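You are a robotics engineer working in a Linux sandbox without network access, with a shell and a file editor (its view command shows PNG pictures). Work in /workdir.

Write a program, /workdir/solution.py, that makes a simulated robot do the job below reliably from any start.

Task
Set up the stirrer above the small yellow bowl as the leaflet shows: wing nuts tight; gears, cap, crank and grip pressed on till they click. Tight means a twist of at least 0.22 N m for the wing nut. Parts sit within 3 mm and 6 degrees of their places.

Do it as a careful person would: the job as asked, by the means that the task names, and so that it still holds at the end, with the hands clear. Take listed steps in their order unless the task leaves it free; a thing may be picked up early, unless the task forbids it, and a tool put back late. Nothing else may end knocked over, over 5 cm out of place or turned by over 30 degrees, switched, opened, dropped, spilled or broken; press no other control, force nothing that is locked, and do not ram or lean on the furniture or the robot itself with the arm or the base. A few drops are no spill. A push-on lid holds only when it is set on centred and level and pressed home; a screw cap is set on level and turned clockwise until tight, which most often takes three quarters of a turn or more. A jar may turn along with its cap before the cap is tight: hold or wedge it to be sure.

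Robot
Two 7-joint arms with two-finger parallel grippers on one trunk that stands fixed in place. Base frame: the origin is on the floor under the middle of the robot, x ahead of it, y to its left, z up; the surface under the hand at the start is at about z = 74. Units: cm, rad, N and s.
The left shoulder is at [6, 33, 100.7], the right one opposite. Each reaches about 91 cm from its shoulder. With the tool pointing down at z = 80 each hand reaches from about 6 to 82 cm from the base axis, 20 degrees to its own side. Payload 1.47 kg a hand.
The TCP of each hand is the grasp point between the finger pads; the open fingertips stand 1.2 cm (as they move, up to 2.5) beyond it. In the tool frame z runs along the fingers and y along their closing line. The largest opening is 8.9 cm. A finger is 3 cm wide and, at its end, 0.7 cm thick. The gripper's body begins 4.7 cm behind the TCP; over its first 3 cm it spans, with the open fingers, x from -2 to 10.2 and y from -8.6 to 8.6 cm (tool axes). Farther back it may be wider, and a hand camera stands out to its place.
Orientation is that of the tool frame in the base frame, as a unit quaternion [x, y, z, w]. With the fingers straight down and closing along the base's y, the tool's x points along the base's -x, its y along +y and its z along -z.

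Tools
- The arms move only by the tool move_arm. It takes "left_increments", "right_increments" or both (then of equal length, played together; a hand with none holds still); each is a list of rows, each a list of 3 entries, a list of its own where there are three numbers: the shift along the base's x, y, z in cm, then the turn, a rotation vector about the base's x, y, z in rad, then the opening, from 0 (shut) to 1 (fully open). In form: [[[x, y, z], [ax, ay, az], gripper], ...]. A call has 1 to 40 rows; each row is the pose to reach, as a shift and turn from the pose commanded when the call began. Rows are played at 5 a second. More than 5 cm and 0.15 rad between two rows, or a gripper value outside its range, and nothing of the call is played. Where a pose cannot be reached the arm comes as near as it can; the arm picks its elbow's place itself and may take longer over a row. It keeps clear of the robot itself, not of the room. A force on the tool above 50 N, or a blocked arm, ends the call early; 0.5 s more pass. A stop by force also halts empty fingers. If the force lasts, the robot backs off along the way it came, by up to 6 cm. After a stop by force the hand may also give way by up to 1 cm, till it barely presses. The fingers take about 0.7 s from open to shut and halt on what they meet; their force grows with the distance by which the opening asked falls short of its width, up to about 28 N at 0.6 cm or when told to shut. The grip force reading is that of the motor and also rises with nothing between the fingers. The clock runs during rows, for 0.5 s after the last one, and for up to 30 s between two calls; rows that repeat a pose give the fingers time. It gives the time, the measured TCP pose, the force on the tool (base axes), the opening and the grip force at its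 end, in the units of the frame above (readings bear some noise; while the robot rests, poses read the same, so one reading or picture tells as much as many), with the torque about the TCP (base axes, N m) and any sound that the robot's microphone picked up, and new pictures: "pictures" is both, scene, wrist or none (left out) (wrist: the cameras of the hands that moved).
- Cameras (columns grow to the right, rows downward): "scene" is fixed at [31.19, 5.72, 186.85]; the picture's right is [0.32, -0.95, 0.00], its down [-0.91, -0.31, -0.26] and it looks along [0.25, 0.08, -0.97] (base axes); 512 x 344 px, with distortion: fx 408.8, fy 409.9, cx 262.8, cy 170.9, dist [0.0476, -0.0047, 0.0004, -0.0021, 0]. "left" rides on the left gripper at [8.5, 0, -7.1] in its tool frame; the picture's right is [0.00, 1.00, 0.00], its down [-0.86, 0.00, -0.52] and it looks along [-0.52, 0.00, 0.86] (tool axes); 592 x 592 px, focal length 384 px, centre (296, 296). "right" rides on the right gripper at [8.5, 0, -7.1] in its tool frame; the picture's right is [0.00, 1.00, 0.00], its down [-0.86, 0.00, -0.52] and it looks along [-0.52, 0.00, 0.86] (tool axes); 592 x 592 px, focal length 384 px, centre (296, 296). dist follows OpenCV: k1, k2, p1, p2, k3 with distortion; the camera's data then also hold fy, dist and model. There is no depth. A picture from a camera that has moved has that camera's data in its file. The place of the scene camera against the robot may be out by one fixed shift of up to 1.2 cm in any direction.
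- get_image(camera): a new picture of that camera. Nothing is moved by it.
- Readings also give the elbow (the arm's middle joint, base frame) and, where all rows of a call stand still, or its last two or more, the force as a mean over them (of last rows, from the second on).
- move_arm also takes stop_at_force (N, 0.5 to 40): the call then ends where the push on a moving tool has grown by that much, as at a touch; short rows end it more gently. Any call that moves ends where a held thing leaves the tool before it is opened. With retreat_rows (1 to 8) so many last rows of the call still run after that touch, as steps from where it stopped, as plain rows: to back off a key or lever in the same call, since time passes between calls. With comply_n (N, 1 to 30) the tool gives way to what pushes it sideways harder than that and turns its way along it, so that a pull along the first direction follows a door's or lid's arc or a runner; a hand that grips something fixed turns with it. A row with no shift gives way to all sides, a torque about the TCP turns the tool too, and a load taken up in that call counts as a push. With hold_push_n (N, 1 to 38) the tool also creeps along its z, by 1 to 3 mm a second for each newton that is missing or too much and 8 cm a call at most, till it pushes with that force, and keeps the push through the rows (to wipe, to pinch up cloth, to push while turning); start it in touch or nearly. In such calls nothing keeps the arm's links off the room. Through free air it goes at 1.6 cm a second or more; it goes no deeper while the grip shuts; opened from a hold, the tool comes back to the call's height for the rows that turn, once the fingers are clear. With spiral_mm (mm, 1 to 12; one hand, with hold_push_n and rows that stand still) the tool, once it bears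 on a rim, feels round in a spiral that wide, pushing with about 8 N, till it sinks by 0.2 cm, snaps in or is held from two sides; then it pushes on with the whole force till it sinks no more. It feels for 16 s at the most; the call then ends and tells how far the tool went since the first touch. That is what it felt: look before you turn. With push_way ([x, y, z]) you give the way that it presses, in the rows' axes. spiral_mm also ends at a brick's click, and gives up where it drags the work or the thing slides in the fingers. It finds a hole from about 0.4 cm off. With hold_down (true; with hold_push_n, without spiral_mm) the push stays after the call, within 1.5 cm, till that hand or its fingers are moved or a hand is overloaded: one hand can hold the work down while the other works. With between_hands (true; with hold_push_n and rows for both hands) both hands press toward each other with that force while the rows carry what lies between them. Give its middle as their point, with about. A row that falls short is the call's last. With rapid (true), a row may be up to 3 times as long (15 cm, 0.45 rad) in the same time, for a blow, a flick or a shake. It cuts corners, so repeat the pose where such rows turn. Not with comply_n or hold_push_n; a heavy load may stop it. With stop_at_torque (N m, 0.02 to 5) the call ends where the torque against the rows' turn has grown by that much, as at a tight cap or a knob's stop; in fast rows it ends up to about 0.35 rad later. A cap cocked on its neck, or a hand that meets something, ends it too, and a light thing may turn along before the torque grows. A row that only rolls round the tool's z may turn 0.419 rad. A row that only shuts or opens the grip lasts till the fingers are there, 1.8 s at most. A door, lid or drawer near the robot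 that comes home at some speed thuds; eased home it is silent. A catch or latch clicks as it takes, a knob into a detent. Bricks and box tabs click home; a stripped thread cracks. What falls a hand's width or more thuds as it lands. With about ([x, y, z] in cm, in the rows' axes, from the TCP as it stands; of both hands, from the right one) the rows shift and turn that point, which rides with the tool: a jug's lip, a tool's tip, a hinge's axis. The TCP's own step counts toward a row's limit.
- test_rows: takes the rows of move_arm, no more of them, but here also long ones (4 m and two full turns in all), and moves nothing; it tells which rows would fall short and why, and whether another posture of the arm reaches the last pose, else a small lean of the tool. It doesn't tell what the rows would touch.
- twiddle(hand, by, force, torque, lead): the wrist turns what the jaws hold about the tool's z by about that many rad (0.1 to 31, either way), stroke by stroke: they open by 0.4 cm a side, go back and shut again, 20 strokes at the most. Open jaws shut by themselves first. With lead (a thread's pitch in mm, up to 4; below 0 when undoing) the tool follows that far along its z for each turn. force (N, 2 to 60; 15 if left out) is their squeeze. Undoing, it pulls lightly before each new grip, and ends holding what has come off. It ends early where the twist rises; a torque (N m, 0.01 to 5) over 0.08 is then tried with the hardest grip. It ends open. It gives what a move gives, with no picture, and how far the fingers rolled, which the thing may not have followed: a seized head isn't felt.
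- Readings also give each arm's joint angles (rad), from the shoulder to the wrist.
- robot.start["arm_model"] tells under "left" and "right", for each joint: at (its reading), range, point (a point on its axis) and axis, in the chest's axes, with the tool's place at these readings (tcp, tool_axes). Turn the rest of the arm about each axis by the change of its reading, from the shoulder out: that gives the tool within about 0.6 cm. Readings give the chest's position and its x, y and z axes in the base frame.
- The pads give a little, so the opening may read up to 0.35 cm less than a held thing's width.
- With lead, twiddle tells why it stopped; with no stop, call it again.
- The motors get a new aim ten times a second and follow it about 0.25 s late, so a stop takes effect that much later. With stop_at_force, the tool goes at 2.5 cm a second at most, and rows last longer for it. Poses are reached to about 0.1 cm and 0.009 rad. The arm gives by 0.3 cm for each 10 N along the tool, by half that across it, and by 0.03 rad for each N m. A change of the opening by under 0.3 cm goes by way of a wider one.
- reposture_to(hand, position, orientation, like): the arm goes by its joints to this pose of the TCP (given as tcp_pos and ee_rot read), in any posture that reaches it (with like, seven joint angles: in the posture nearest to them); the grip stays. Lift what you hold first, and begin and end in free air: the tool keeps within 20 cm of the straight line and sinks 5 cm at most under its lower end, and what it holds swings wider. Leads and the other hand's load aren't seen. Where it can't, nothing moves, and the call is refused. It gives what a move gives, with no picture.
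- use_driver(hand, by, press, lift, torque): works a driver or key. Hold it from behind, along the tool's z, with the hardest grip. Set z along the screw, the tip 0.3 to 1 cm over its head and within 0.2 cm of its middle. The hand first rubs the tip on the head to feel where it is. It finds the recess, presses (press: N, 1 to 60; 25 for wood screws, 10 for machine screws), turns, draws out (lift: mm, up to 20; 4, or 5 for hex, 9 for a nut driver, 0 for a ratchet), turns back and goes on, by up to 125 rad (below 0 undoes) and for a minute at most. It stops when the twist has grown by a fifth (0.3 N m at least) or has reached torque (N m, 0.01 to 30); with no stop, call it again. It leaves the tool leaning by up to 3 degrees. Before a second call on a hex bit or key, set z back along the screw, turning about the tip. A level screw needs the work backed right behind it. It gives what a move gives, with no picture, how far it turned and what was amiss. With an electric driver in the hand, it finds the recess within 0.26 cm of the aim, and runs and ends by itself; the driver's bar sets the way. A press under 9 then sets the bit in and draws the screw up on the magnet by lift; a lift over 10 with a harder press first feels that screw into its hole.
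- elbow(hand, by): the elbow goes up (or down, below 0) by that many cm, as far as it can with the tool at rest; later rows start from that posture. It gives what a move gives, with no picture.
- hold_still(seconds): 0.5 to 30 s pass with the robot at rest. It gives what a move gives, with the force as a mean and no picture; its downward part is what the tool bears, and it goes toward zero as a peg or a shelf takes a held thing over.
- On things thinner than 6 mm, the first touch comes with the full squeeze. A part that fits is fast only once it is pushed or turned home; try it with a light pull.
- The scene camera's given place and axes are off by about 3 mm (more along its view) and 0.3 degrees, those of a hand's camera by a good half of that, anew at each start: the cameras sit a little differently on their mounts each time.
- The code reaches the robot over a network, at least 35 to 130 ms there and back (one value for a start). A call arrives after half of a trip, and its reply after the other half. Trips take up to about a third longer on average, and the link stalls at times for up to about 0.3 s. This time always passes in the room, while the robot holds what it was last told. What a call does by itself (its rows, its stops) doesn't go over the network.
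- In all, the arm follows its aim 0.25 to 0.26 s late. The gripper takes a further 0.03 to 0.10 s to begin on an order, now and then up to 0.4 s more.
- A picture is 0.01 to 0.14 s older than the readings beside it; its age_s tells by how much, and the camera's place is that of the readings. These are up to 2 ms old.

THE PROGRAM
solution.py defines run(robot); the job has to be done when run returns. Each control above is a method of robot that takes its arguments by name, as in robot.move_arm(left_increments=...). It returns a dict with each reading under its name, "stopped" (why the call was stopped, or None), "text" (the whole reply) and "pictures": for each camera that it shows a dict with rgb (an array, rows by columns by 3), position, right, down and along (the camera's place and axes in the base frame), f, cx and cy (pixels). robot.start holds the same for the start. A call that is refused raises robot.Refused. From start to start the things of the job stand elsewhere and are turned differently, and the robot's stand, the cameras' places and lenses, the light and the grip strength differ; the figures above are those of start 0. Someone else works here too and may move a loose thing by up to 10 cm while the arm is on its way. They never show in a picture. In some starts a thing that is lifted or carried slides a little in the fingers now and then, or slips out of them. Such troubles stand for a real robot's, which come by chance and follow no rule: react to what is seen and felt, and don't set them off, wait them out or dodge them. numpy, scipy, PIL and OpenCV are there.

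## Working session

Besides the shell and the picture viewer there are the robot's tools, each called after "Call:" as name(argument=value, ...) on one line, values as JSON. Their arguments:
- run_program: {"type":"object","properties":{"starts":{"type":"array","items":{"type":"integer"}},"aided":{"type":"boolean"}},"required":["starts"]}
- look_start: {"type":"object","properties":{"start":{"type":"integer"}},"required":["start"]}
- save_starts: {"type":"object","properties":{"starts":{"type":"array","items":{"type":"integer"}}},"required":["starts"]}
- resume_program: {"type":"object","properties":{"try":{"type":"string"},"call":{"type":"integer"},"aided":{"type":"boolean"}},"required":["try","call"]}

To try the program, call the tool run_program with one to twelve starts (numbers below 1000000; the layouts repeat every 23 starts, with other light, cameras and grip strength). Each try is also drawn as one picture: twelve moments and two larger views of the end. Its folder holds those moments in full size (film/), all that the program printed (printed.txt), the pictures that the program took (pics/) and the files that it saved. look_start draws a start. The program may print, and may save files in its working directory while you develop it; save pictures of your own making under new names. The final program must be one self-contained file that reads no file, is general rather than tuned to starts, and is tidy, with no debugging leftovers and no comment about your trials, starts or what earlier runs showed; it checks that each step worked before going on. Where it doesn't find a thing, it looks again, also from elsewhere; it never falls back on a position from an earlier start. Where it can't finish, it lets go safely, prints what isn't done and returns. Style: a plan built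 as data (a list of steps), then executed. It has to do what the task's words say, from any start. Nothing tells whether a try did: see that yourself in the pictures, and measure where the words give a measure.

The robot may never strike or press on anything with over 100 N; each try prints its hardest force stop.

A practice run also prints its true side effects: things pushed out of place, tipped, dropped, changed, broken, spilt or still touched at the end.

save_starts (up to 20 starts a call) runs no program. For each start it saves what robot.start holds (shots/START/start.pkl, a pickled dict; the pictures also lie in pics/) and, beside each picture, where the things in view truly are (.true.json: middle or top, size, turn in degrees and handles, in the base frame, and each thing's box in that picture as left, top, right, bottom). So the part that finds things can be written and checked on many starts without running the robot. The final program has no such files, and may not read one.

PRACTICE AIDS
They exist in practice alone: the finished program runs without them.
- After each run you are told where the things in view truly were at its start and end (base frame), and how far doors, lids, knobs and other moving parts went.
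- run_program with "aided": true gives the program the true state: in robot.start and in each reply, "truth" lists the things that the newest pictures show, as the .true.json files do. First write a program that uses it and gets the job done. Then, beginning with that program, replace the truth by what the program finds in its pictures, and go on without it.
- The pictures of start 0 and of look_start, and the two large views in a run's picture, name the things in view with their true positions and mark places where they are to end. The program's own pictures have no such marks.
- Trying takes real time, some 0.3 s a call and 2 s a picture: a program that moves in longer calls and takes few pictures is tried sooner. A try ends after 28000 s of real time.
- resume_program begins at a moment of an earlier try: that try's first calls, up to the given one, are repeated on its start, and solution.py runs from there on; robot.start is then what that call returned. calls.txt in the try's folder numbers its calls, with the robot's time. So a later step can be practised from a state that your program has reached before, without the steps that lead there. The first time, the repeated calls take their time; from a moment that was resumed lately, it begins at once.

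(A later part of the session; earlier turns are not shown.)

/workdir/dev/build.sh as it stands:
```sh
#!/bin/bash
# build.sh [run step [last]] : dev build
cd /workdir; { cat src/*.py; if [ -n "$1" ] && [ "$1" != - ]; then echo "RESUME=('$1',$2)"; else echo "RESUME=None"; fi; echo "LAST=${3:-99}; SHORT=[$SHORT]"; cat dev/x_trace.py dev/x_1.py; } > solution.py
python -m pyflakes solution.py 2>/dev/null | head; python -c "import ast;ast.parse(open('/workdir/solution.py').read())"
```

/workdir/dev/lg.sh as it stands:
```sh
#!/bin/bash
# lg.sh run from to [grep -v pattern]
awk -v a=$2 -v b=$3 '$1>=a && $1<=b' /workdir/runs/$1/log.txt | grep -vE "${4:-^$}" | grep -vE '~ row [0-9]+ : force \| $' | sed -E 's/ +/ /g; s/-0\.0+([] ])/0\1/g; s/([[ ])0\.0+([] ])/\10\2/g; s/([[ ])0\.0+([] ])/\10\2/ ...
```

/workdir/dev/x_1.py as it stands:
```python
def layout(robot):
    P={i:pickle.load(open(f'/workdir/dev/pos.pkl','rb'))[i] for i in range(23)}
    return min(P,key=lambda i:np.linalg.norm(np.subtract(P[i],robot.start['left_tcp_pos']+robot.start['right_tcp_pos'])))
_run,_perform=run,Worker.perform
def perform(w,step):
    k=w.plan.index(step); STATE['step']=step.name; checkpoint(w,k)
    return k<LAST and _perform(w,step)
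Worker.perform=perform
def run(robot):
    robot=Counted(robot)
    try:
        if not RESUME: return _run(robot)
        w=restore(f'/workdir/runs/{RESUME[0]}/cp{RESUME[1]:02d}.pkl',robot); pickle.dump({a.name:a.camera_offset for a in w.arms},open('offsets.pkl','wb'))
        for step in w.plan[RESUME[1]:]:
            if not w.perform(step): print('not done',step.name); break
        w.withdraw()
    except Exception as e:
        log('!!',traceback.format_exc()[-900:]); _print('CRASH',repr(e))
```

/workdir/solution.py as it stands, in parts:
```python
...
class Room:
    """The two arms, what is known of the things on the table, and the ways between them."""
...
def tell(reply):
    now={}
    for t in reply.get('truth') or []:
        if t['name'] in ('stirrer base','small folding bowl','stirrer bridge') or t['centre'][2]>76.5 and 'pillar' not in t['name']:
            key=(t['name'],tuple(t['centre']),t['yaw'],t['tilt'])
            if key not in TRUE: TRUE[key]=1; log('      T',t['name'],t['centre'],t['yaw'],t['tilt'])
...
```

```bash
cd /workdir; TQ=1 dev/lg.sh 022_start49 200 525; cat dev/v_multi.py
```

```text
202 hover rim clamp d[0 .01 0][0 0 -.1] edge .83 col .91 #16
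210 closed rim clamp w 2.60 F[.3 -.2 -.1] T[-.01 0 0]
210 anchor rim clamp d[.03 .06 -.01][0 0 .2] edge .82 col .97 #17
218 T rim clamp [49.9, 31.7, 94.2] -90.0 5
218 held rim clamp d[.06 .07 -.16][5.3 0 .2] edge .85 col .93 #18
218 stirrer .59 391 [ .05 .03 -0. -.01]
218 carrier tips d[.01 -.04 0][0 0 0] edge .56 #18
221 above rim clamp d[.01 .02 -.02][-.1 -.1 .4] w 2.60 F[-.6 .4 -.3] T[-.04 -.04 -.03]
222 sunk rim clamp d[0 -.08 .02][-.1 -.1 -.1] w 2.60 F[.3 0 -.7] T[0 .01 0]
224 sunk rim clamp d[0 .01 .33][.2 .3 -.1] w 2.60 F[.1 -.3 -.7] T[-.03 0 0]
227 sunk rim clamp d[-.01 .01 .34][-.1 0 .4] w 2.60 F[.7 -.3 1.1] T[-.02 .02 0]
230 sunk rim clamp d[.01 -.04 -.01][-.1 .2 -.1] w 2.60 F[0 .5 -.3] T[-.02 -.02 .02]
233 sunk rim clamp d[.01 .02 -.03][.3 .4 .3] w 2.60 F[.8 -.1 -.4] T[.02 0 .02]
236 T rim clamp [50.1, 31.6, 84.0] -90.0 0
236 stirrer .52 411 [-.04 .04 -0. 0. ]
236 mounted rim clamp d[.07 .02 -.04][0 .2 -.1] edge .83 col .72 #19
236 carrier tips d[.03 -.02 0][0 0 0] edge .44 #19
236 == cp04 call 128 right rim clamp
236 route .2 rim clamp right True hold 0 cost .08 steep 0 open 4.6 at [47.7 -29.0 74.0]
242 hover rim clamp d[-.04 -.01 0][0 0 -.4] edge .81 col .93 #20
247 closed rim clamp w 2.60 F[.1 .2 -.1] T[.02 -.01 0]
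247 anchor rim clamp d[.03 -.02 -.01][0 0 .1] edge .72 col .97 #21
253 T rim clamp [50.2, 8.5, 94.3] 90.0 0
253 held rim clamp d[.02 .04 -.03][0 0 0] edge .75 col .95 #22
253 stirrer .66 392 [ 0. -.06 -0. 0. ]
253 carrier tips d[0 0 0][0 0 0] edge .54 #22
258 above rim clamp d[.01 .01 .04][.3 0 -.3] w 2.60 F[0 .1 -1.1] T[.01 0 -.02]
260 sunk rim clamp d[-.05 -.04 -.03][0 -.3 .1] w 2.60 F[.7 .1 .2] T[-.03 -.03 -.02]
262 sunk rim clamp d[.01 .03 .05][-.1 .4 .2] w 2.60 F[-.4 .1 -1.0] T[0 .01 -.02]
266 sunk rim clamp d[.04 .03 0][-.1 -.3 .1] w 2.60 F[-1.2 .2 -1.0] T[.03 .02 .04]
269 T rim clamp [50.0, 8.5, 84.0] 90.0 0
269 stirrer .64 348 [-.01 -.04 -0. 0. ]
269 mounted rim clamp d[.01 .04 0][0 .2 -.1] edge .87 col .75 #23
269 carrier tips d[-.01 .03 0][0 0 0] edge .58 #23
269 == cp05 call 149 left spacer
269 route .1 spacer left True hold 0 cost .11 steep 0 open 4.2 at [62.9 24.1 74.0]
278 hover spacer d[-.06 -.03 0][0 0 0] edge .79 col .88 #24
283 closed spacer w 2.18 F[-.1 .1 .3] T[-.02 .02 0]
283 anchor spacer d[-.01 .02 0][0 0 0] edge .76 col .90 #25
287 T short spacer [50.0, 32.8, 95.0] 97.0 0
287 held spacer d[.04 -.02 0][0 0 0] edge .77 col .90 #26
287 stirrer .58 301 [-0. .06 -0. -0. ]
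287 carrier tips d[.02 -.03 0][0 0 0] edge .54 #26
290 above spacer d[.01 -.01 -.03][.3 0 -.1] w 2.18 F[-.4 .1 .4] T[-.02 -.02 .01]
292 sunk spacer d[.05 0 -.01][-.2 -.2 -.1] w 2.18 F[.5 1.3 .4] T[-.01 -.02 .01]
294 sunk spacer d[-.02 .03 0][-.2 .3 .3] w 2.18 F[.3 1.0 .4] T[0 .01 0]
297 sunk spacer d[.01 -.01 .02][.3 0 .3] w 2.18 F[.4 .6 1.1] T[.02 -.03 .02]
301 T short spacer [50.1, 32.8, 85.6] 98.0 0
301 stirrer .58 247 [-.1 .05 -0. -0. ]
301 mounted spacer d[.05 -.05 -.07][-.3 .3 0] edge .61 col .85 #27
301 carrier tips d[.02 -.04 0][0 0 0] edge .51 #27
301 == cp06 call 169 right spacer
301 route .2 spacer left True hold 0 cost .13 steep 0 open 4.2 at [36.5 -21.8 74.0]
306 hover spacer d[-.01 -.01 0][0 0 0] edge .81 col .91 #28
312 closed spacer w 2.12 F[-.1 .1 -.1] T[0 0 -.04]
312 anchor spacer d[-.01 .04 0][0 0 0] edge .79 col .95 #29
316 T short spacer [49.9, 7.3, 95.0] 118.0 1
316 held spacer d[.03 -.03 .01][0 0 0] edge .73 col .90 #30
316 stirrer .63 319 [ .1 -.02 -0. 0. ]
316 carrier tips d[0 0 0][0 0 0] edge .58 #30
320 above spacer d[.02 .05 .03][.3 -.2 0] w 2.12 F[-.3 -.3 .4] T[-.01 .03 .01]
322 sunk spacer d[0 -.02 0][0 .3 .1] w 2.12 F[-.4 -.2 .2] T[0 .01 .01]
324 sunk spacer d[.04 -.05 .43][-.5 -.1 0] w 2.12 F[0 -.1 .8] T[-.01 -.01 .01]
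326 sunk spacer d[-.05 0 .45][-.1 -.3 .5] w 2.12 F[.6 -.3 .1] T[-.01 0 0]
329 sunk spacer d[0 .04 .44][-.3 .1 0] w 2.12 F[-1.7 .5 -.6] T[-.02 .01 .01]
331 sunk spacer d[0 -.01 .43][.4 0 0] w 2.12 F[.6 -.3 .3] T[.02 .02 -.03]
334 sunk spacer d[.04 -.04 -.03][.1 -.2 0] w 2.12 F[-.2 0 0] T[.01 -.01 .01]
337 sunk spacer d[.01 .01 .04][-.3 .1 0] w 2.12 F[.1 .5 1.3] T[0 -.01 .01]
340 T short spacer [50.0, 7.2, 85.6] 118.0 0
340 stirrer .59 304 [-.01 -.03 -0. 0. ]
340 mounted spacer d[.01 .02 0][-.2 .1 0] edge .72 col .76 #31
340 carrier tips d[0 .01 0][0 0 0] edge .56 #31
340 == cp07 call 197 bridge
340 route .3 bridge left True hold 0 cost .17 steep .20 open 6.6 at [31.2 24.2 74.0]
344 hover bridge d[-.02 .03 0][0 0 0] edge .82 #32
349 closed bridge w 5.21 F[0 -.2 .1] T[.03 .03 0]
349 T stirrer bridge [31.3, 24.2, 74.6] -87.0 0
349 anchor bridge d[.05 .01 0][0 0 -.2] edge .70 #33
353 T stirrer bridge [50.0, 20.0, 94.5] -90.0 0
353 held bridge d[-.04 0 -.03][0 0 0] edge .68 #34
353 carrier tips d[0 0 0][0 0 0] edge 0 #34
356 above bridge d[-.05 .04 0][.2 0 -.4] w 5.21 F[0 -.4 -.4] T[-.01 -.01 -.02]
358 sunk bridge d[.06 -.03 .03][-.2 -.3 .1] w 5.21 F[-.3 -1.0 -1.6] T[-.01 .01 .01]
360 sunk bridge d[-.02 -.06 .01][.1 .1 0] w 5.21 F[-.7 .5 -1.5] T[0 .01 0]
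361 sunk bridge d[0 -.03 .01][.1 .1 0] w 5.21 F[.1 .5 -1.8] T[-.01 .04 .01]
363 sunk bridge d[-.01 0 0][.2 0 .1] w 5.21 F[-.2 1.0 -1.5] T[0 .01 .02]
365 sunk bridge d[-.01 .01 -.01][-.2 -.2 .2] w 5.21 F[0 -.6 -1.4] T[-.01 0 -.04]
367 sunk bridge d[-.02 .06 -.01][-.2 -.2 .2] w 5.21 F[.3 -1.2 -2.5] T[0 0 -.03]
368 sunk bridge d[-.03 .05 .03][.2 .1 -.4] w 5.21 F[-.9 -.1 -1.6] T[.06 .02 .08]
370 sunk bridge d[-.02 -.02 -.06][0 .2 0] w 5.21 F[-.8 -.6 -1.6] T[.01 -.01 0]
372 sunk bridge d[-.02 -.02 .02][-.1 .1 -.1] w 5.21 F[.6 1.2 -1.1] T[.04 .02 -.02]
375 T stirrer bridge [50.0, 20.0, 87.3] -90.0 0
375 stirrer .56 120 [-.07 -.08 -0. -0. ]
375 mounted bridge d[.02 .05 -.04][-.1 0 .2] edge .83 #35
375 carrier tips d[.01 .04 0][0 0 0] edge .39 #35
375 == cp08 call 222 left wing nut
375 route .1 wing nut left True hold 0 cost .04 steep 0 open 3.8 at [43.2 -4.2 74.0]
379 hover wing nut d[-.04 .02 0][0 0 .3] edge .63 col .68 #36
385 closed wing nut w 1.79 F[-.2 .3 .4] T[.02 .03 .01]
385 anchor wing nut d[.02 -.01 0][0 0 .2] edge .53 col .57 #37
391 T wing nut [50.0, 32.8, 94.5] 0 2
391 held wing nut d[.04 .01 -.43][.1 -1.4 -.2] edge .68 col .63 #38
391 stirrer .53 320 [0. .02 0. 0. ]
391 carrier tips d[0 .03 0][0 0 0] edge .51 #38
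394 above wing nut d[.09 -.01 -.01][-.3 0 .2] w 1.79 F[.3 -.2 .2] T[-.01 0 -.03]
396 sunk wing nut d[0 -.01 0][.2 .3 .2] w 1.79 F[.2 .1 -.9] T[.02 -.06 0]
402 stroke wing nut d[-.01 .01 .69][.3 .2 -115.3] w 1.79 F[.5 .2 1.7] T[-.02 -.02 .04]
411 stroke wing nut d[-.07 -.01 .64][-.2 .3 64.4] w 1.78 F[-2.9 -2.1 2.5] T[-.01 -.01 .04]
421 stroke wing nut d[.02 .03 .58][-.1 .1 -115.3] w 1.81 F[-.1 1.1 2.5] T[-.01 .02 .06]
431 stroke wing nut d[.05 -.06 .56][-.2 .2 64.9] w 1.83 F[.2 -1.8 1.9] T[.03 .03 .01]
440 stroke wing nut d[-.03 .02 .42][.2 .4 -115.1] w 1.80 F[-.5 -.1 3.0] T[.03 .04 .06]
450 stroke wing nut d[0 0 .40][-.1 .1 64.7] w 1.79 F[-.4 .5 2.8] T[0 0 .03]
459 stroke wing nut d[.01 .01 .35][.1 .2 -115.6] w 1.80 F[-.5 .8 3.4] T[-.01 .09 .02]
469 stroke wing nut d[.04 -.01 .28][.1 .1 64.3] w 1.82 F[-.7 .3 2.8] T[.01 .04 .03]
478 stroke wing nut d[.04 .04 .22][.2 .4 -115.7] w 1.79 F[-1.1 .7 2.7] T[.01 .02 .04]
487 stroke wing nut d[.05 -.02 .13][-.1 -.1 64.5] w 1.80 F[-.1 -.4 2.6] T[-.03 .02 .08]
497 stroke wing nut d[.02 .01 .05][.2 -.1 -115.4] w 1.81 F[-.7 1.1 2.2] T[-.01 .03 0]
506 stroke wing nut d[0 .01 .01][-.1 .1 64.7] w 1.78 F[-.5 -.2 3.0] T[0 0 .06]
515 ~ row 17 : the torque grew by the amount asked | 
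515 stroke wing nut d[.02 -.03 -.08][0 0 -60.9] w 1.66 F[.9 -.4 .3] T[.03 -.01 -.18]
519 T small folding bowl [50.0, 19.9, 79.5] 151.0 0
519 T rim clamp [50.0, 8.6, 84.1] 89.0 1
519 T short spacer [50.1, 32.9, 85.6] 100.0 0
519 T rim clamp [50.2, 31.6, 84.0] -85.0 0
519 T wing nut [50.1, 32.8, 89.0] -38.0 0
519 stirrer .71 238 [ .04 -.07 -0. -0. ]
519 mounted wing nut d[-.01 .06 .04][-.2 0 4.3] edge .29 col .48 #39
519 carrier tips d[-.02 .02 0][0 0 0] edge .40 #39
519 == cp09 call 277 right wing nut
519 route .1 wing nut left True hold 0 cost .08 steep 0 open 3.8 at [49.0 -12.4 74.0]
522 hover wing nut d[.01 .01 0][0 0 .6] edge .60 col .66 #40
"""v_multi.py scale crop run:n[:k] ... : pictures with fitted outlines, centred on the k-th shot"""
exec(open('/workdir/dev/base.py').read())
sc=float(sys.argv[1]); crop=int(sys.argv[2]); ims=[]; cache={}
for a in sys.argv[3:]:
    run,n,*k=a.split(':'); n=int(n)
    if '_' not in run: run=run.replace('.','_start')
    if run not in cache: cache[run]=shots(run)[0]
    ss=[s for s in cache[run] if s['n']==n]; v=ss[0]['view']; v.arm.camera_error=ss[0]['err']
    im=cv2.resize(v.rgb.astype(np.uint8),None,fx=sc,fy=sc,interpolation=cv2.INTER_CUBIC)
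    for s,c in zip(ss,[(0,255,0),(255,0,255),(0,255,255),(255,0,0)]*3):
        for u,w in (v.project(outline(s['thing'],v,[x['thing'] for x in ss if x['shape']!=s['shape']])[0])+.5)*sc-.5: im[int(round(w)),int(round(u))]=c
    if crop:
        c=(v.project(ss[int(k[0]) if k else 0]['thing'].heart)*sc).astype(int).clip(crop//2,int(592*sc)-crop//2); im=im[c[1]-crop//2:c[1]+crop//2,c[0]-crop//2:c[0]+crop//2].copy()
    cv2.putText(im,f'{run[-7:]} {n} {ss[0]["tag"]} {ss[0]["shape"]}',(4,14),0,.45,(255,255,0)); ims.append(im)
montage(ims,max(1,min(len(ims),1600//ims[0].shape[1])),'/workdir/pics/a.png',1)
```

```bash
cd /workdir; for s in 46 47 48 49 55 58 64 67; do echo "== $s"; grep -E "T small folding" runs/022_start$s/log.txt | cut -c1-110 | sed 's/T small folding bowl//' | tr -s ' ' | tr '\n' ';'; echo; done; python dev/v_multi.py 1.3 0 022.49:27 022.49:31 022.49:35 022.49:39
```

```text
== 46
 7 [53.0, 51.7, 78.1] 80.0 0; 72 [53.0, 51.6, 78.1] 80.0 1; 78 [66.4, 17.7, 85.6] 23.0 0; 88 [66.6, 17.8, 79.5] 22.0 0; 342 [66.5, 17.8, 79.5] 22.0 0; 368 [66.7, 17.8, 79.5] 22.0 0;
== 47
 9 [44.5, 55.1, 78.1] 139.0 0; 72 [44.6, 55.0, 78.1] 140.0 0; 79 [62.8, 22.1, 85.4] 115.0 1; 93 [62.9, 21.9, 79.5] 116.0 0; 651 [62.8, 21.9, 79.5] 115.0 0;
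== 48
 7 [37.2, 61.1, 78.1] 47.0 0; 102 [37.3, 60.9, 78.2] 47.0 0; 108 [47.7, 17.8, 85.7] -3.0 0; 120 [47.7, 17.7, 79.5] -3.0 0; 503 [47.7, 17.8, 79.5] -2.0 0; 649 [47.6, 17.8, 79.5] -3.0 0;
== 49
 8 [41.2, 58.4, 78.1] -134.0 0; 103 [41.2, 58.3, 78.1] -134.0 0; 110 [49.7, 19.9, 85.3] 152.0 0; 121 [49.9, 19.9, 79.5] 152.0 0; 519 [50.0, 19.9, 79.5] 151.0 0; 662 [49.9, 19.9, 79.5] 151.0 0;
== 55
 8 [45.5, 51.6, 78.1] 44.0 0; 104 [45.6, 51.6, 78.2] 43.0 1; 110 [58.1, 16.4, 84.8] -25.0 2; 121 [58.0, 15.8, 79.5] -25.0 0; 368 [57.9, 15.7, 79.5] -25.0 0; 663 [57.8, 15.9, 79.5] -25.0 0; 809 [57.9, 15.8, 79.5] -24.0 0;
== 58
 7 [41.6, 52.0, 78.1] -32.0 0; 69 [41.7, 51.9, 78.1] -31.0 1; 76 [55.0, 14.9, 85.6] -61.0 0; 87 [54.8, 15.1, 79.5] -61.0 0; 520 [54.9, 15.2, 79.5] -61.0 0;
== 64
 8 [45.5, 56.4, 78.1] -113.0 0; 77 [45.9, 56.6, 78.2] -116.0 1; 83 [64.4, 22.9, 85.8] -177.0 0; 95 [64.1, 23.4, 79.5] -174.0 0; 542 [64.0, 23.5, 79.5] -173.0 0; 717 [63.9, 23.4, 79.5] -174.0 0;
== 67
 7 [41.7, 50.9, 78.1] 81.0 0; 107 [41.6, 50.9, 78.1] 81.0 0; 114 [50.0, 20.1, 85.5] 37.0 0; 124 [49.8, 20.0, 79.5] 37.0 0;
```

View /workdir/pics/a.png

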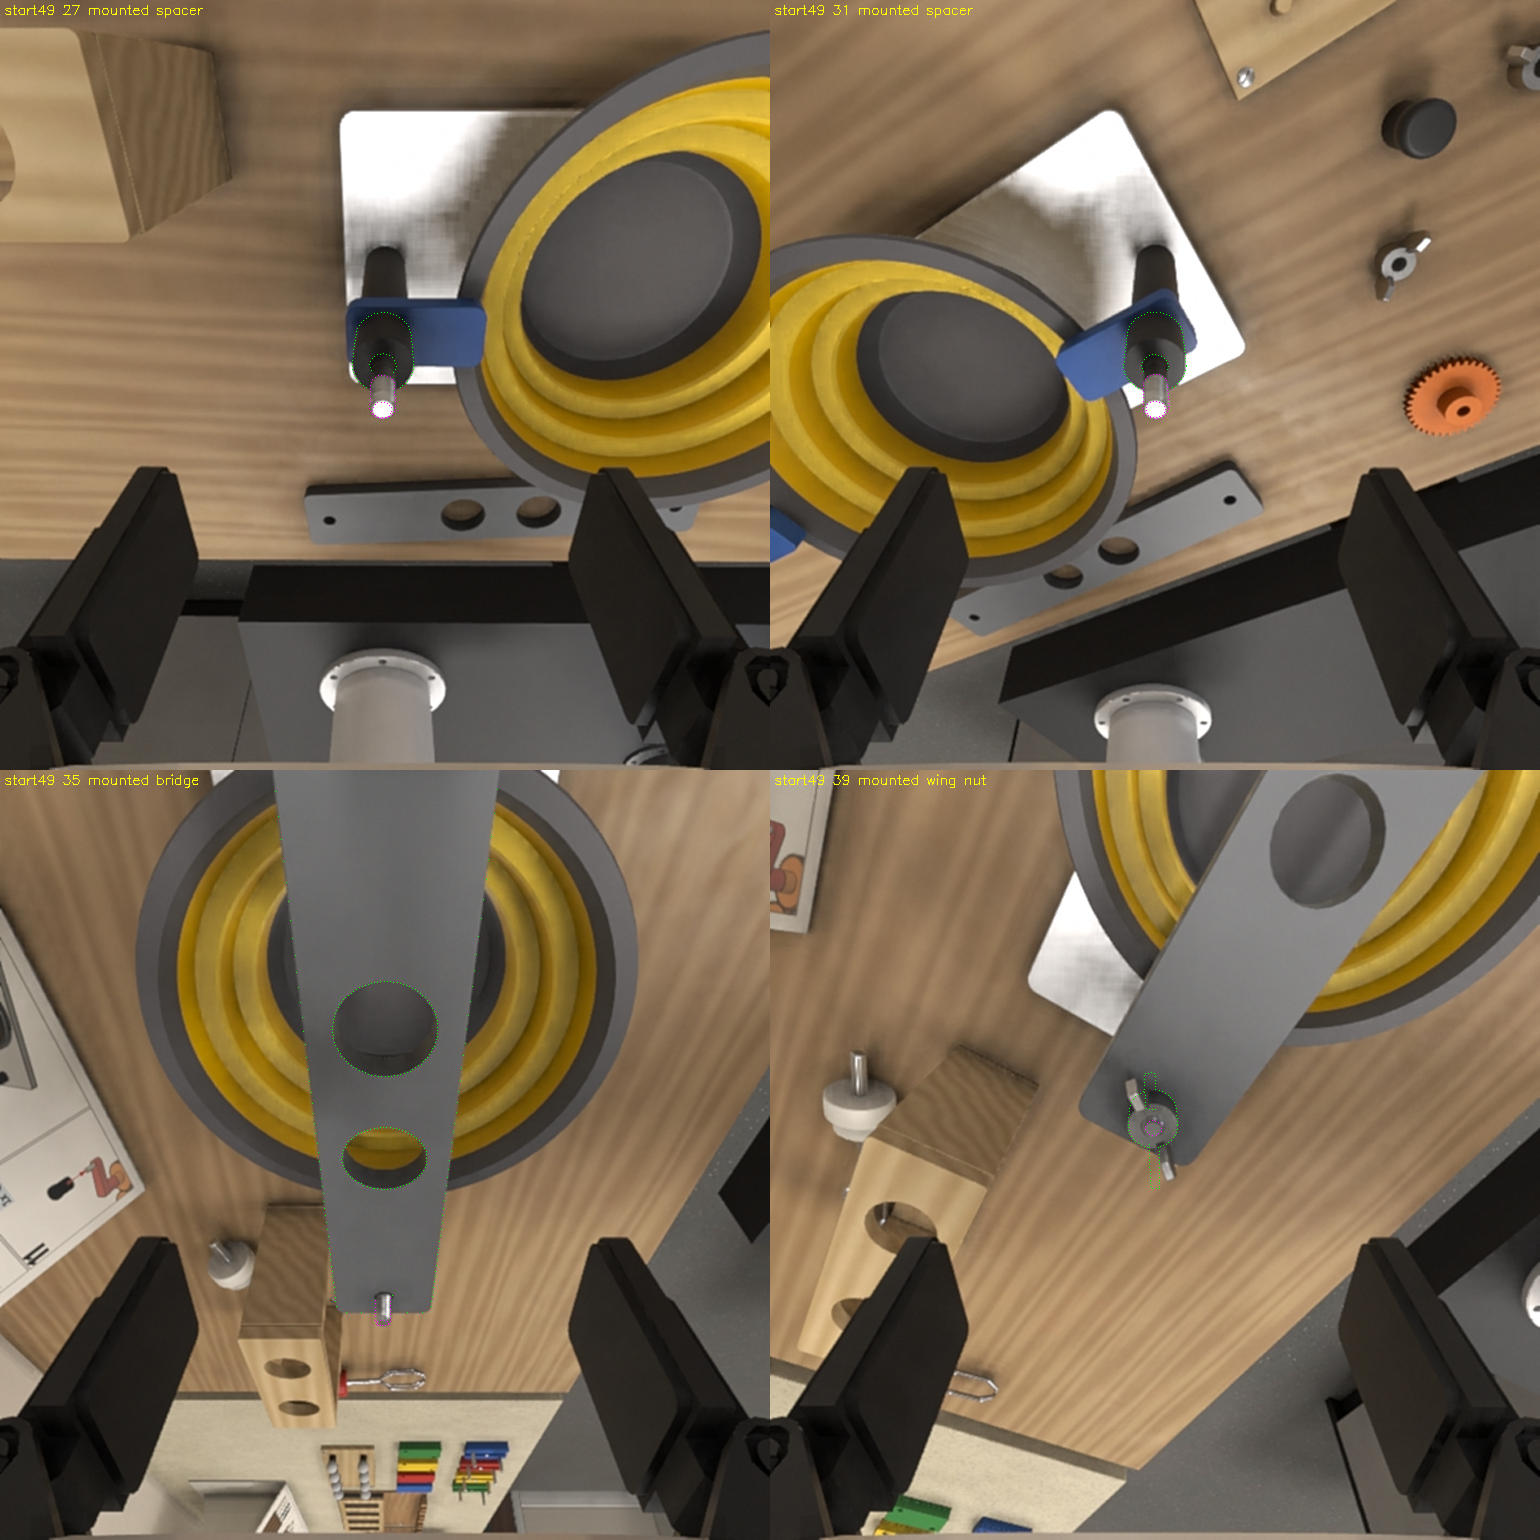

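```bash
cd /workdir; cp -r src src_old7; cat > dev/x_probe.py <<'EOF'

_trace0=Room.trace
def probe(self,tag,*a,**k):
    _trace0(self,tag,*a,**k)
    if tag in('stroke','sunk','above'):
        tell(self.robot.get_image(camera=self.active.name))
Room.trace=probe
EOF
dev/build.sh 022_start49 7 10; cat dev/x_probe.py >> solution.py; sed -n 195,199p runs/022_start49/calls.txt | cut -c1-150
```

```text
195 338.9 s move_arm
196 339.9 s move_arm
197 340.0 s get_image
198 342.8 s reposture_to
199 343.9 s move_arm
```

Call:
resume_program(try="022_start49", call=197, aided=true)

```text
start 49: the program ran to its end; ended at 718 s after 239 calls; force stops 0; side effects: none; picture: runs/023_start49/film.png
truly, at the start (base frame, cm): stirrer base middle [50.0, 20.0, 81.7], turned -90.0 degrees; small folding bowl middle [41.2, 58.4, 78.1], turned -134.0 degrees; stirrer bridge middle [31.1, 24.2, 74.6], turned -87.0 degrees; red beater middle [51.6, 41.0, 75.7], turned -1.0 degrees; long pillar middle [63.5, -14.6, 78.1], turned 56.0 degrees; rim clamp middle [46.9, -27.9, 74.5], turned 123.0 degrees; short spacer middle [62.8, 24.1, 75.1], turned 120.0 degrees; white beater middle [62.6, 50.9, 75.7], turned 16.0 degrees; long pillar middle [45.2, -18.1, 78.1], turned -128.0 degrees; rim clamp middle [64.7, -2.0, 74.5], turned 82.0 degrees; short spacer middle [36.5, -21.9, 75.1], turned 87.0 degrees; wing nut middle [49.0, -12.4, 75.1], turned 43.0 degrees; wing nut middle [43.2, -4.2, 75.1], turned -53.0 degrees; beater gear middle [32.2, -4.9, 75.0], turned -141.0 degrees; beater gear middle [35.0, -14.6, 75.0], turned 42.0 degrees; spindle cap middle [38.2, -30.2, 74.7], turned 51.0 degrees
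truly, at the end (base frame, cm): stirrer base middle [49.9, 20.0, 81.7], turned -90.0 degrees; small folding bowl middle [49.9, 19.9, 79.5], turned 151.0 degrees; stirrer bridge middle [49.9, 20.0, 87.3], turned -90.0 degrees; red beater middle [52.9, 72.2, 75.8], turned 91.0 degrees; long pillar middle [49.8, 7.3, 79.5], turned 134.0 degrees; rim clamp middle [49.9, 8.5, 84.0], turned 89.0 degrees; short spacer middle [50.0, 32.9, 85.6], turned 98.0 degrees; white beater middle [62.6, 50.9, 75.7], turned 16.0 degrees; long pillar middle [49.9, 32.8, 79.5], turned -85.0 degrees; rim clamp middle [49.6, 31.6, 84.0], turned -103.0 degrees; wing nut middle [49.9, 7.2, 89.0], turned 90.0 degrees; wing nut middle [49.9, 32.8, 89.0], turned -38.0 degrees; beater gear middle [32.2, -4.9, 75.0], turned -141.0 degrees; beater gear middle [35.0, -14.6, 75.0], turned 42.0 degrees; spindle cap middle [38.2, -30.2, 74.7], turned 51.0 degrees; stirrer crank middle [79.1, -10.6, 75.6], turned 7.0 degrees
not done white beater
```

```bash
cd /workdir; TQ=1 dev/lg.sh 023_start49 0 560 'stirrer \.|carrier|T wing|T stirrer'
```

```text
0 == cp07 call 197 bridge
0 route .3 bridge left True hold 0 cost .17 steep .20 open 6.6 at [31.2 24.2 74.0]
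333 T small folding bowl [50.0, 19.9, 79.5] 151.0 0
333 T rim clamp [50.0, 8.5, 84.0] 89.0 0
333 T short spacer [50.0, 32.9, 85.6] 98.0 0
333 T rim clamp [49.7, 31.6, 84.0] -103.0 0
333 T short spacer [50.1, 7.2, 85.6] 118.0 0
333 hover bridge d[-.05 .02 0][0 0 0] edge .86 #1
338 closed bridge w 5.18 F[-.3 0 .4] T[.02 .04 .04]
338 anchor bridge d[.01 0 0][0 0 0] edge .71 #2
342 held bridge d[.02 .01 0][0 0 -.1] edge .71 #3
345 above bridge d[0 .04 -.03][0 0 -.4] w 5.18 F[-.4 .6 -1.3] T[.01 -.02 .01]
347 sunk bridge d[-.03 0 -.02][.1 .1 .1] w 5.18 F[-.6 -.7 -1.3] T[0 0 .03]
349 sunk bridge d[.03 -.05 -.02][.1 .1 .1] w 5.18 F[-.5 -1.2 -1.8] T[-.02 .01 .01]
351 sunk bridge d[.01 .03 .05][.1 .1 .1] w 5.18 F[.1 .2 -1.8] T[.02 .03 .01]
353 sunk bridge d[-.01 .01 .07][0 0 -.3] w 5.18 F[.1 0 -1.8] T[.02 .01 .03]
354 sunk bridge d[-.03 -.01 .04][.1 -.1 -.2] w 5.18 F[.2 .4 .3] T[.10 .02 .15]
356 RAW stopped in row 5 (left hand): the force on the tool changed by as much as was asked; the commanded pose now lies on the ro
356 sunk bridge d[-.02 -.02 .34][.1 0 .4] w 5.18 F[-.5 -.3 .4] T[.24 .01 0]
359 sunk bridge d[-.02 0 .14][.1 .4 .2] w 5.18 F[-.4 -.7 -1.8] T[-.02 .05 .07]
361 sunk bridge d[-.02 -.02 .02][0 .1 0] w 5.18 F[-2.6 1.0 -1.4] T[.10 .02 .24]
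363 sunk bridge d[-.01 -.01 .07][-.1 -.2 -.2] w 5.18 F[-1.0 .3 -1.7] T[-.01 0 .14]
365 sunk bridge d[.01 .01 .01][-.3 -.2 -.2] w 5.18 F[0 -.6 -1.3] T[-.05 -.01 .18]
365 T rim clamp [49.6, 31.6, 84.0] -103.0 0
368 stirrer .57 120 [-.02 -.1 -0. -0. ]
368 mounted bridge d[-.02 .04 -.03][-.1 -.1 0] edge .84 #4
368 == cp08 call 235 left wing nut
368 route .1 wing nut left True hold 0 cost .04 steep 0 open 3.8 at [43.2 -4.2 74.0]
372 hover wing nut d[-.03 .01 0][0 0 0] edge .64 col .67 #5
378 closed wing nut w 1.82 F[0 .2 .1] T[-.03 .04 -.02]
378 anchor wing nut d[.02 .02 0][0 0 .5] edge .51 col .57 #6
384 held wing nut d[.05 -.06 -.24][.1 -1.4 0] edge .64 col .64 #7
384 stirrer .53 324 [ .02 .01 -0. 0. ]
387 above wing nut d[.02 -.05 -.04][.2 -.2 -.2] w 1.82 F[-.6 -.6 .8] T[-.02 0 .01]
389 sunk wing nut d[-.03 0 -.01][-.1 .1 0] w 1.82 F[.1 0 .7] T[0 -.02 -.01]
395 stroke wing nut d[-.06 .05 .68][.1 .3 -114.3] w 1.82 F[.4 .4 2.1] T[.01 .04 .03]
395 T short spacer [50.1, 7.2, 85.6] 117.0 0
404 stroke wing nut d[-.07 .02 .65][.4 .2 65.6] w 1.81 F[-3.8 2.9 3.8] T[.03 -.03 .02]
404 T rim clamp [50.1, 8.5, 84.0] 89.0 0
414 stroke wing nut d[.02 -.01 .58][-.1 .1 -114.6] w 1.78 F[-.4 -.1 2.8] T[.02 .01 .03]
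424 stroke wing nut d[.02 0 .53][.1 -.3 65.3] w 1.79 F[-.4 .4 2.2] T[.05 -.01 .05]
433 stroke wing nut d[.01 0 .46][-.1 .2 -114.6] w 1.81 F[-.7 -.2 2.5] T[.02 0 .04]
443 stroke wing nut d[-.05 .01 .40][-.2 0 65.4] w 1.81 F[-.7 -.3 2.4] T[.04 0 .04]
452 stroke wing nut d[-.01 0 .31][-.1 -.1 -114.6] w 1.81 F[.1 .3 3.4] T[.03 .03 .05]
462 stroke wing nut d[.01 -.04 .29][-.1 .1 65.3] w 1.78 F[-1.3 .3 2.7] T[-.01 .02 .01]
471 stroke wing nut d[-.01 -.01 .22][.1 -.3 -115.1] w 1.82 F[-.4 -.3 3.4] T[-.02 .05 .01]
481 stroke wing nut d[-.01 .01 .16][.3 -.1 65.1] w 1.79 F[-.9 .7 3.1] T[-.01 .04 .02]
490 stroke wing nut d[.03 .01 .10][-.2 .2 -114.9] w 1.82 F[.5 .9 3.6] T[-.02 0 .02]
500 stroke wing nut d[-.04 -.01 .02][-.1 -.3 64.7] w 1.80 F[-.1 -.1 2.2] T[0 .03 .02]
500 T small folding bowl [49.9, 19.9, 79.5] 152.0 0
500 T rim clamp [50.0, 8.5, 84.0] 90.0 0
509 ~ row 17 : the torque grew by the amount asked | 
509 stroke wing nut d[.04 -.04 -.06][-.2 -.3 -60.3] w 1.69 F[.3 0 .2] T[-.07 -.03 -.13]
509 T rim clamp [50.0, 8.5, 84.0] 90.0 1
513 stirrer .69 222 [-.04 -.04 -0. 0. ]
513 mounted wing nut d[-.03 .05 .05][0 -.2 .7] edge .28 col .48 #8
513 == cp09 call 305 right wing nut
513 route .1 wing nut left True hold 0 cost .08 steep 0 open 3.8 at [49.0 -12.4 74.0]
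518 hover wing nut d[.05 0 0][0 0 .1] edge .61 col .66 #9
526 closed wing nut w 1.82 F[.1 .1 0] T[-.01 0 .01]
526 anchor wing nut d[-.07 -.08 0][0 0 -.1] edge .57 col .61 #10
530 held wing nut d[.04 -.04 -.35][-1.6 -.1 .1] edge .59 col .32 #11
530 stirrer .55 421 [ .09 -.06 -0. -0. ]
534 above wing nut d[0 -.01 -.07][0 0 0] w 1.82 F[.8 .2 -.2] T[-.01 0 .04]
536 sunk wing nut d[.03 -.02 .44][0 0 0] w 1.82 F[-.4 1.2 -.9] T[.03 0 .01]
538 sunk wing nut d[.04 -.07 .56][0 0 0] w 1.82 F[-.5 .5 .4] T[.02 -.01 -.01]
541 sunk wing nut d[-.05 .07 .48][0 0 0] w 1.82 F[-.3 .3 -.1] T[.03 .03 .02]
543 sunk wing nut d[.01 -.02 .55][.1 .4 -.5] w 1.82 F[-1.0 .1 -.3] T[.02 .01 .02]
546 sunk wing nut d[0 -.01 .57][.4 .1 0] w 1.82 F[.5 .1 .3] T[.03 .01 0]
548 sunk wing nut d[.02 .02 .57][-.1 -.3 0] w 1.82 F[-.5 -.1 1.4] T[-.01 -.01 -.01]
550 sunk wing nut d[.03 -.05 .55][-.1 -.3 0] w 1.82 F[-.8 -.9 .3] T[0 .01 .01]
553 sunk wing nut d[.02 0 .57][-.2 .2 0] w 1.82 F[-.3 .9 .4] T[-.02 .02 0]
556 sunk wing nut d[0 -.02 .55][-.1 -.3 0] w 1.82 F[.9 -.2 -.3] T[-.03 0 -.02]
558 sunk wing nut d[.02 .01 .58][.1 -.1 -.5] w 1.82 F[-.9 .1 .1] T[0 0 .01]
```

```bash
cd /workdir; TQ=1 dev/lg.sh 023_start49 558 720 'stirrer \.|carrier|T stirrer|stroke'; grep -h "held wing" runs/022_start*/log.txt | cut -c1-100
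```

```text
558 sunk wing nut d[.02 .01 .58][.1 -.1 -.5] w 1.82 F[-.9 .1 .1] T[0 0 .01]
558 T wing nut [50.3, 7.1, 90.5] 89.0 2
561 sunk wing nut d[.04 -.02 .57][0 0 0] w 1.82 F[-.4 -.1 1.0] T[.02 .01 -.01]
561 T wing nut [49.8, 7.4, 90.5] 90.0 2
564 sunk wing nut d[-.03 .01 .56][-.2 .4 0] w 1.82 F[0 -.3 -.3] T[-.03 .03 0]
564 T wing nut [50.0, 6.9, 90.5] 90.0 2
566 sunk wing nut d[.03 -.02 .59][.2 0 0] w 1.82 F[-.2 .7 .1] T[.02 .04 -.01]
566 T wing nut [49.9, 7.5, 90.5] 90.0 2
568 sunk wing nut d[.01 -.02 .56][.2 0 0] w 1.82 F[-1.0 .1 1.6] T[-.01 .01 0]
568 T wing nut [49.9, 6.9, 90.5] 90.0 2
571 sunk wing nut d[.03 .05 .60][.2 0 -.5] w 1.82 F[.6 .9 .1] T[-.04 .04 .02]
571 T wing nut [50.1, 7.5, 90.5] 89.0 2
574 sunk wing nut d[.01 -.02 .55][.1 -.1 0] w 1.82 F[.6 .5 .2] T[0 -.01 .01]
574 T wing nut [49.8, 7.0, 90.5] 90.0 2
576 sunk wing nut d[-.02 -.01 .57][.1 -.1 0] w 1.82 F[.3 -.6 .1] T[.01 .04 0]
576 T wing nut [50.2, 7.4, 90.5] 90.0 2
579 sunk wing nut d[0 -.01 .54][.1 -.1 0] w 1.82 F[.1 -.1 1.0] T[.02 -.02 .03]
579 T wing nut [49.7, 7.1, 90.5] 90.0 2
583 T wing nut [50.0, 7.2, 95.0] 120.0 2
583 held wing nut d[-.01 -.01 0][0 0 .1] edge .66 col .43 #12
583 stirrer .51 325 [-.03 -.06 -0. 0. ]
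586 above wing nut d[-.01 -.01 0][-.2 .1 0] w 1.82 F[-.6 .1 0] T[-.01 .03 -.01]
586 T wing nut [50.0, 7.2, 90.9] 120.0 2
588 sunk wing nut d[-.07 .03 -.01][.4 .1 -.1] w 1.82 F[.7 0 -.8] T[.01 -.03 0]
588 T wing nut [50.0, 7.2, 89.9] 120.0 2
594 T small folding bowl [49.9, 19.9, 79.5] 151.0 0
594 T rim clamp [50.0, 8.5, 84.0] 89.0 1
594 T short spacer [50.0, 7.2, 85.6] 118.0 0
594 T wing nut [50.0, 7.2, 89.7] 35.0 0
604 T short spacer [50.0, 7.2, 85.6] 117.0 0
604 T wing nut [49.9, 7.2, 89.7] -143.0 0
613 T wing nut [49.9, 7.2, 89.6] 37.0 0
623 T wing nut [49.9, 7.2, 89.6] -144.0 0
633 T wing nut [49.9, 7.2, 89.5] 36.0 0
643 T wing nut [49.9, 7.2, 89.4] -144.0 0
653 T wing nut [49.9, 7.2, 89.4] 36.0 0
662 T wing nut [49.9, 7.2, 89.3] -145.0 0
672 T wing nut [49.9, 7.2, 89.2] 36.0 0
682 T wing nut [49.9, 7.2, 89.2] -145.0 0
691 T wing nut [49.9, 7.2, 89.1] 35.0 0
701 T wing nut [49.9, 7.2, 89.1] -145.0 0
701 T wing nut [49.9, 32.8, 89.0] -38.0 0
710 ~ row 20 : the torque grew by the amount asked | 
710 T rim clamp [49.9, 8.5, 84.0] 89.0 0
710 T short spacer [49.9, 7.2, 85.6] 117.0 0
710 T wing nut [49.9, 7.2, 89.0] 90.0 0
714 stirrer .67 539 [-.08 -.08 -0. -.01]
714 mounted wing nut d[.03 .10 .08][-.2 -.2 2.3] edge .34 col .52 #13
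714 == cp10 call 435 white beater
  410    held wing nut d[0.03 0.01 -0.01][0.0 -0.0 0.0] edge 0.58 col 0.29 #35
  435    held wing nut d[0.00 0.00 0.03][-0.0 -0.0 -0.1] edge 0.70 col 0.56 #38
  603    held wing nut d[0.02 0.01 0.03][-0.0 -0.0 0.0] edge 0.67 col 0.63 #44
  377    held wing nut d[-0.01 -0.02 0.01][-0.0 -0.0 0.1] edge 0.63 col 0.45 #35
  521    held wing nut d[-0.00 -0.00 0.02][0.0 -0.0 -0.0] edge 0.65 col 0.61 #39
  374    held wing nut d[-0.02 -0.03 0.02][-0.0 0.0 -0.1] edge 0.61 col 0.43 #38
  520    held wing nut d[-0.02 0.00 0.03][-0.0 0.0 -0.0] edge 0.59 col 0.54 #42
  391    held wing nut d[0.04 0.01 -0.43][0.1 -1.4 -0.2] edge 0.68 col 0.63 #38
  531    held wing nut d[-0.00 -0.02 -0.24][-1.5 -0.0 -0.3] edge 0.63 col 0.34 #42
  535    held wing nut d[-0.01 -0.00 0.03][0.0 -0.0 0.1] edge 0.70 col 0.57 #43
  682    held wing nut d[-0.01 -0.03 0.00][0.0 -0.0 0.0] edge 0.63 col 0.42 #47
  392    held wing nut d[0.02 0.04 -0.01][0.0 -0.0 0.0] edge 0.66 col 0.63 #35
  588    held wing nut d[-0.02 -0.02 0.03][-0.0 -0.0 -0.0] edge 0.68 col 0.54 #39
  403    held wing nut d[-0.02 0.02 0.03][-0.0 0.0 -0.1] edge 0.57 col 0.62 #35
  563    held wing nut d[0.03 0.02 -0.02][-0.1 0.0 -0.2] edge 0.56 col 0.41 #39
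  584    held wing nut d[0.03 -0.00 -0.01][-0.0 -0.0 0.0] edge 0.69 col 0.64 #42
  440    held wing nut d[-0.02 0.04 0.02][-0.0 -0.0 -0.1] edge 0.54 col 0.65 #43
  582    held wing nut d[0.01 -0.02 -0.02][0.0 -0.0 0.0] edge 0.58 col 0.63 #47
```

```bash
cd /workdir; TQ=1 dev/lg.sh 023_start49 528 558 'stirrer \.' ; TQ=1 dev/lg.sh 022_start49 528 560 'stirrer \.'; cat dev/sum.sh
```

```text
530 T wing nut [50.0, 7.2, 94.7] 90.0 1
530 held wing nut d[.04 -.04 -.35][-1.6 -.1 .1] edge .59 col .32 #11
530 stirrer .55 421 [ .09 -.06 -0. -0. ]
530 carrier tips d[.02 .10 0][0 0 0] edge .52 #11
534 above wing nut d[0 -.01 -.07][0 0 0] w 1.82 F[.8 .2 -.2] T[-.01 0 .04]
534 T wing nut [50.0, 7.2, 90.8] 90.0 2
536 sunk wing nut d[.03 -.02 .44][0 0 0] w 1.82 F[-.4 1.2 -.9] T[.03 0 .01]
536 T wing nut [50.0, 7.2, 90.3] 90.0 2
538 sunk wing nut d[.04 -.07 .56][0 0 0] w 1.82 F[-.5 .5 .4] T[.02 -.01 -.01]
538 T wing nut [50.2, 7.1, 90.5] 90.0 2
541 sunk wing nut d[-.05 .07 .48][0 0 0] w 1.82 F[-.3 .3 -.1] T[.03 .03 .02]
541 T wing nut [50.0, 7.1, 90.4] 90.0 2
543 sunk wing nut d[.01 -.02 .55][.1 .4 -.5] w 1.82 F[-1.0 .1 -.3] T[.02 .01 .02]
543 T wing nut [49.9, 7.0, 90.5] 89.0 2
546 sunk wing nut d[0 -.01 .57][.4 .1 0] w 1.82 F[.5 .1 .3] T[.03 .01 0]
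546 T wing nut [49.8, 7.2, 90.5] 90.0 2
548 sunk wing nut d[.02 .02 .57][-.1 -.3 0] w 1.82 F[-.5 -.1 1.4] T[-.01 -.01 -.01]
548 T wing nut [49.9, 7.4, 90.5] 90.0 2
550 sunk wing nut d[.03 -.05 .55][-.1 -.3 0] w 1.82 F[-.8 -.9 .3] T[0 .01 .01]
550 T wing nut [50.1, 7.3, 90.5] 90.0 2
553 sunk wing nut d[.02 0 .57][-.2 .2 0] w 1.82 F[-.3 .9 .4] T[-.02 .02 0]
553 T wing nut [50.3, 7.2, 90.5] 90.0 2
556 sunk wing nut d[0 -.02 .55][-.1 -.3 0] w 1.82 F[.9 -.2 -.3] T[-.03 0 -.02]
556 T wing nut [49.7, 7.3, 90.5] 90.0 2
558 sunk wing nut d[.02 .01 .58][.1 -.1 -.5] w 1.82 F[-.9 .1 .1] T[0 0 .01]
558 T wing nut [50.3, 7.1, 90.5] 89.0 2
531 T wing nut [49.9, 7.1, 94.7] 89.0 0
531 held wing nut d[0 -.02 -.24][-1.5 0 -.3] edge .63 col .34 #42
531 stirrer .52 424 [ .07 -0. -0. -0. ]
531 carrier tips d[.01 .08 0][0 0 0] edge .46 #42
535 above wing nut d[.04 .01 -.05][0 -.1 .2] w 1.81 F[-.1 -.3 -.3] T[-.02 -.01 -.01]
537 sunk wing nut d[-.05 .05 0][0 -.1 .2] w 1.81 F[-.4 .7 .1] T[.02 -.03 0]
542 stroke wing nut d[.03 -.04 .69][.1 0 -55.9] w 1.81 F[0 -.5 4.4] T[-.11 -.01 .03]
551 stroke wing nut d[-.06 -.11 .66][-.5 .7 127.0] w 1.78 F[.7 -3.6 1.9] T[.02 .04 .03]
#!/bin/bash
# sum.sh batch : troubles and the number of sinks for each step
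for r in /workdir/runs/$1_*; do echo "== $(basename $r): $(awk '/== cp/{if(n!="")printf "%s ",n; n=0} / sunk /{n++} END{print n}' $r/log.txt)"; grep -E '!!|RAWX|50 N|thud' $r/log.txt | sed -E 's/ +/ /g; s/the //g' | cut -c1-90 | awk '{k=$0; sub(/^ ?[0-9]+ /,"",k); if(k!=p) printf "%s;", $0; p=k} END{if(NR)print ""}'; done
```

```bash
cd /workdir; cat > dev/x_probe.py <<'EOF'

_trace0=Room.trace
def probe(self,tag,*a,**k):
    _trace0(self,tag,*a,**k)
    if tag=='stroke' or tag in('sunk','above') and STATE['step']=='bridge' and STATE['calls']%3==0:
        tell(self.robot.get_image(camera=self.active.name))
Room.trace=probe
EOF
dev/build.sh; cat dev/x_probe.py >> solution.py
```

```text
(no output)
```

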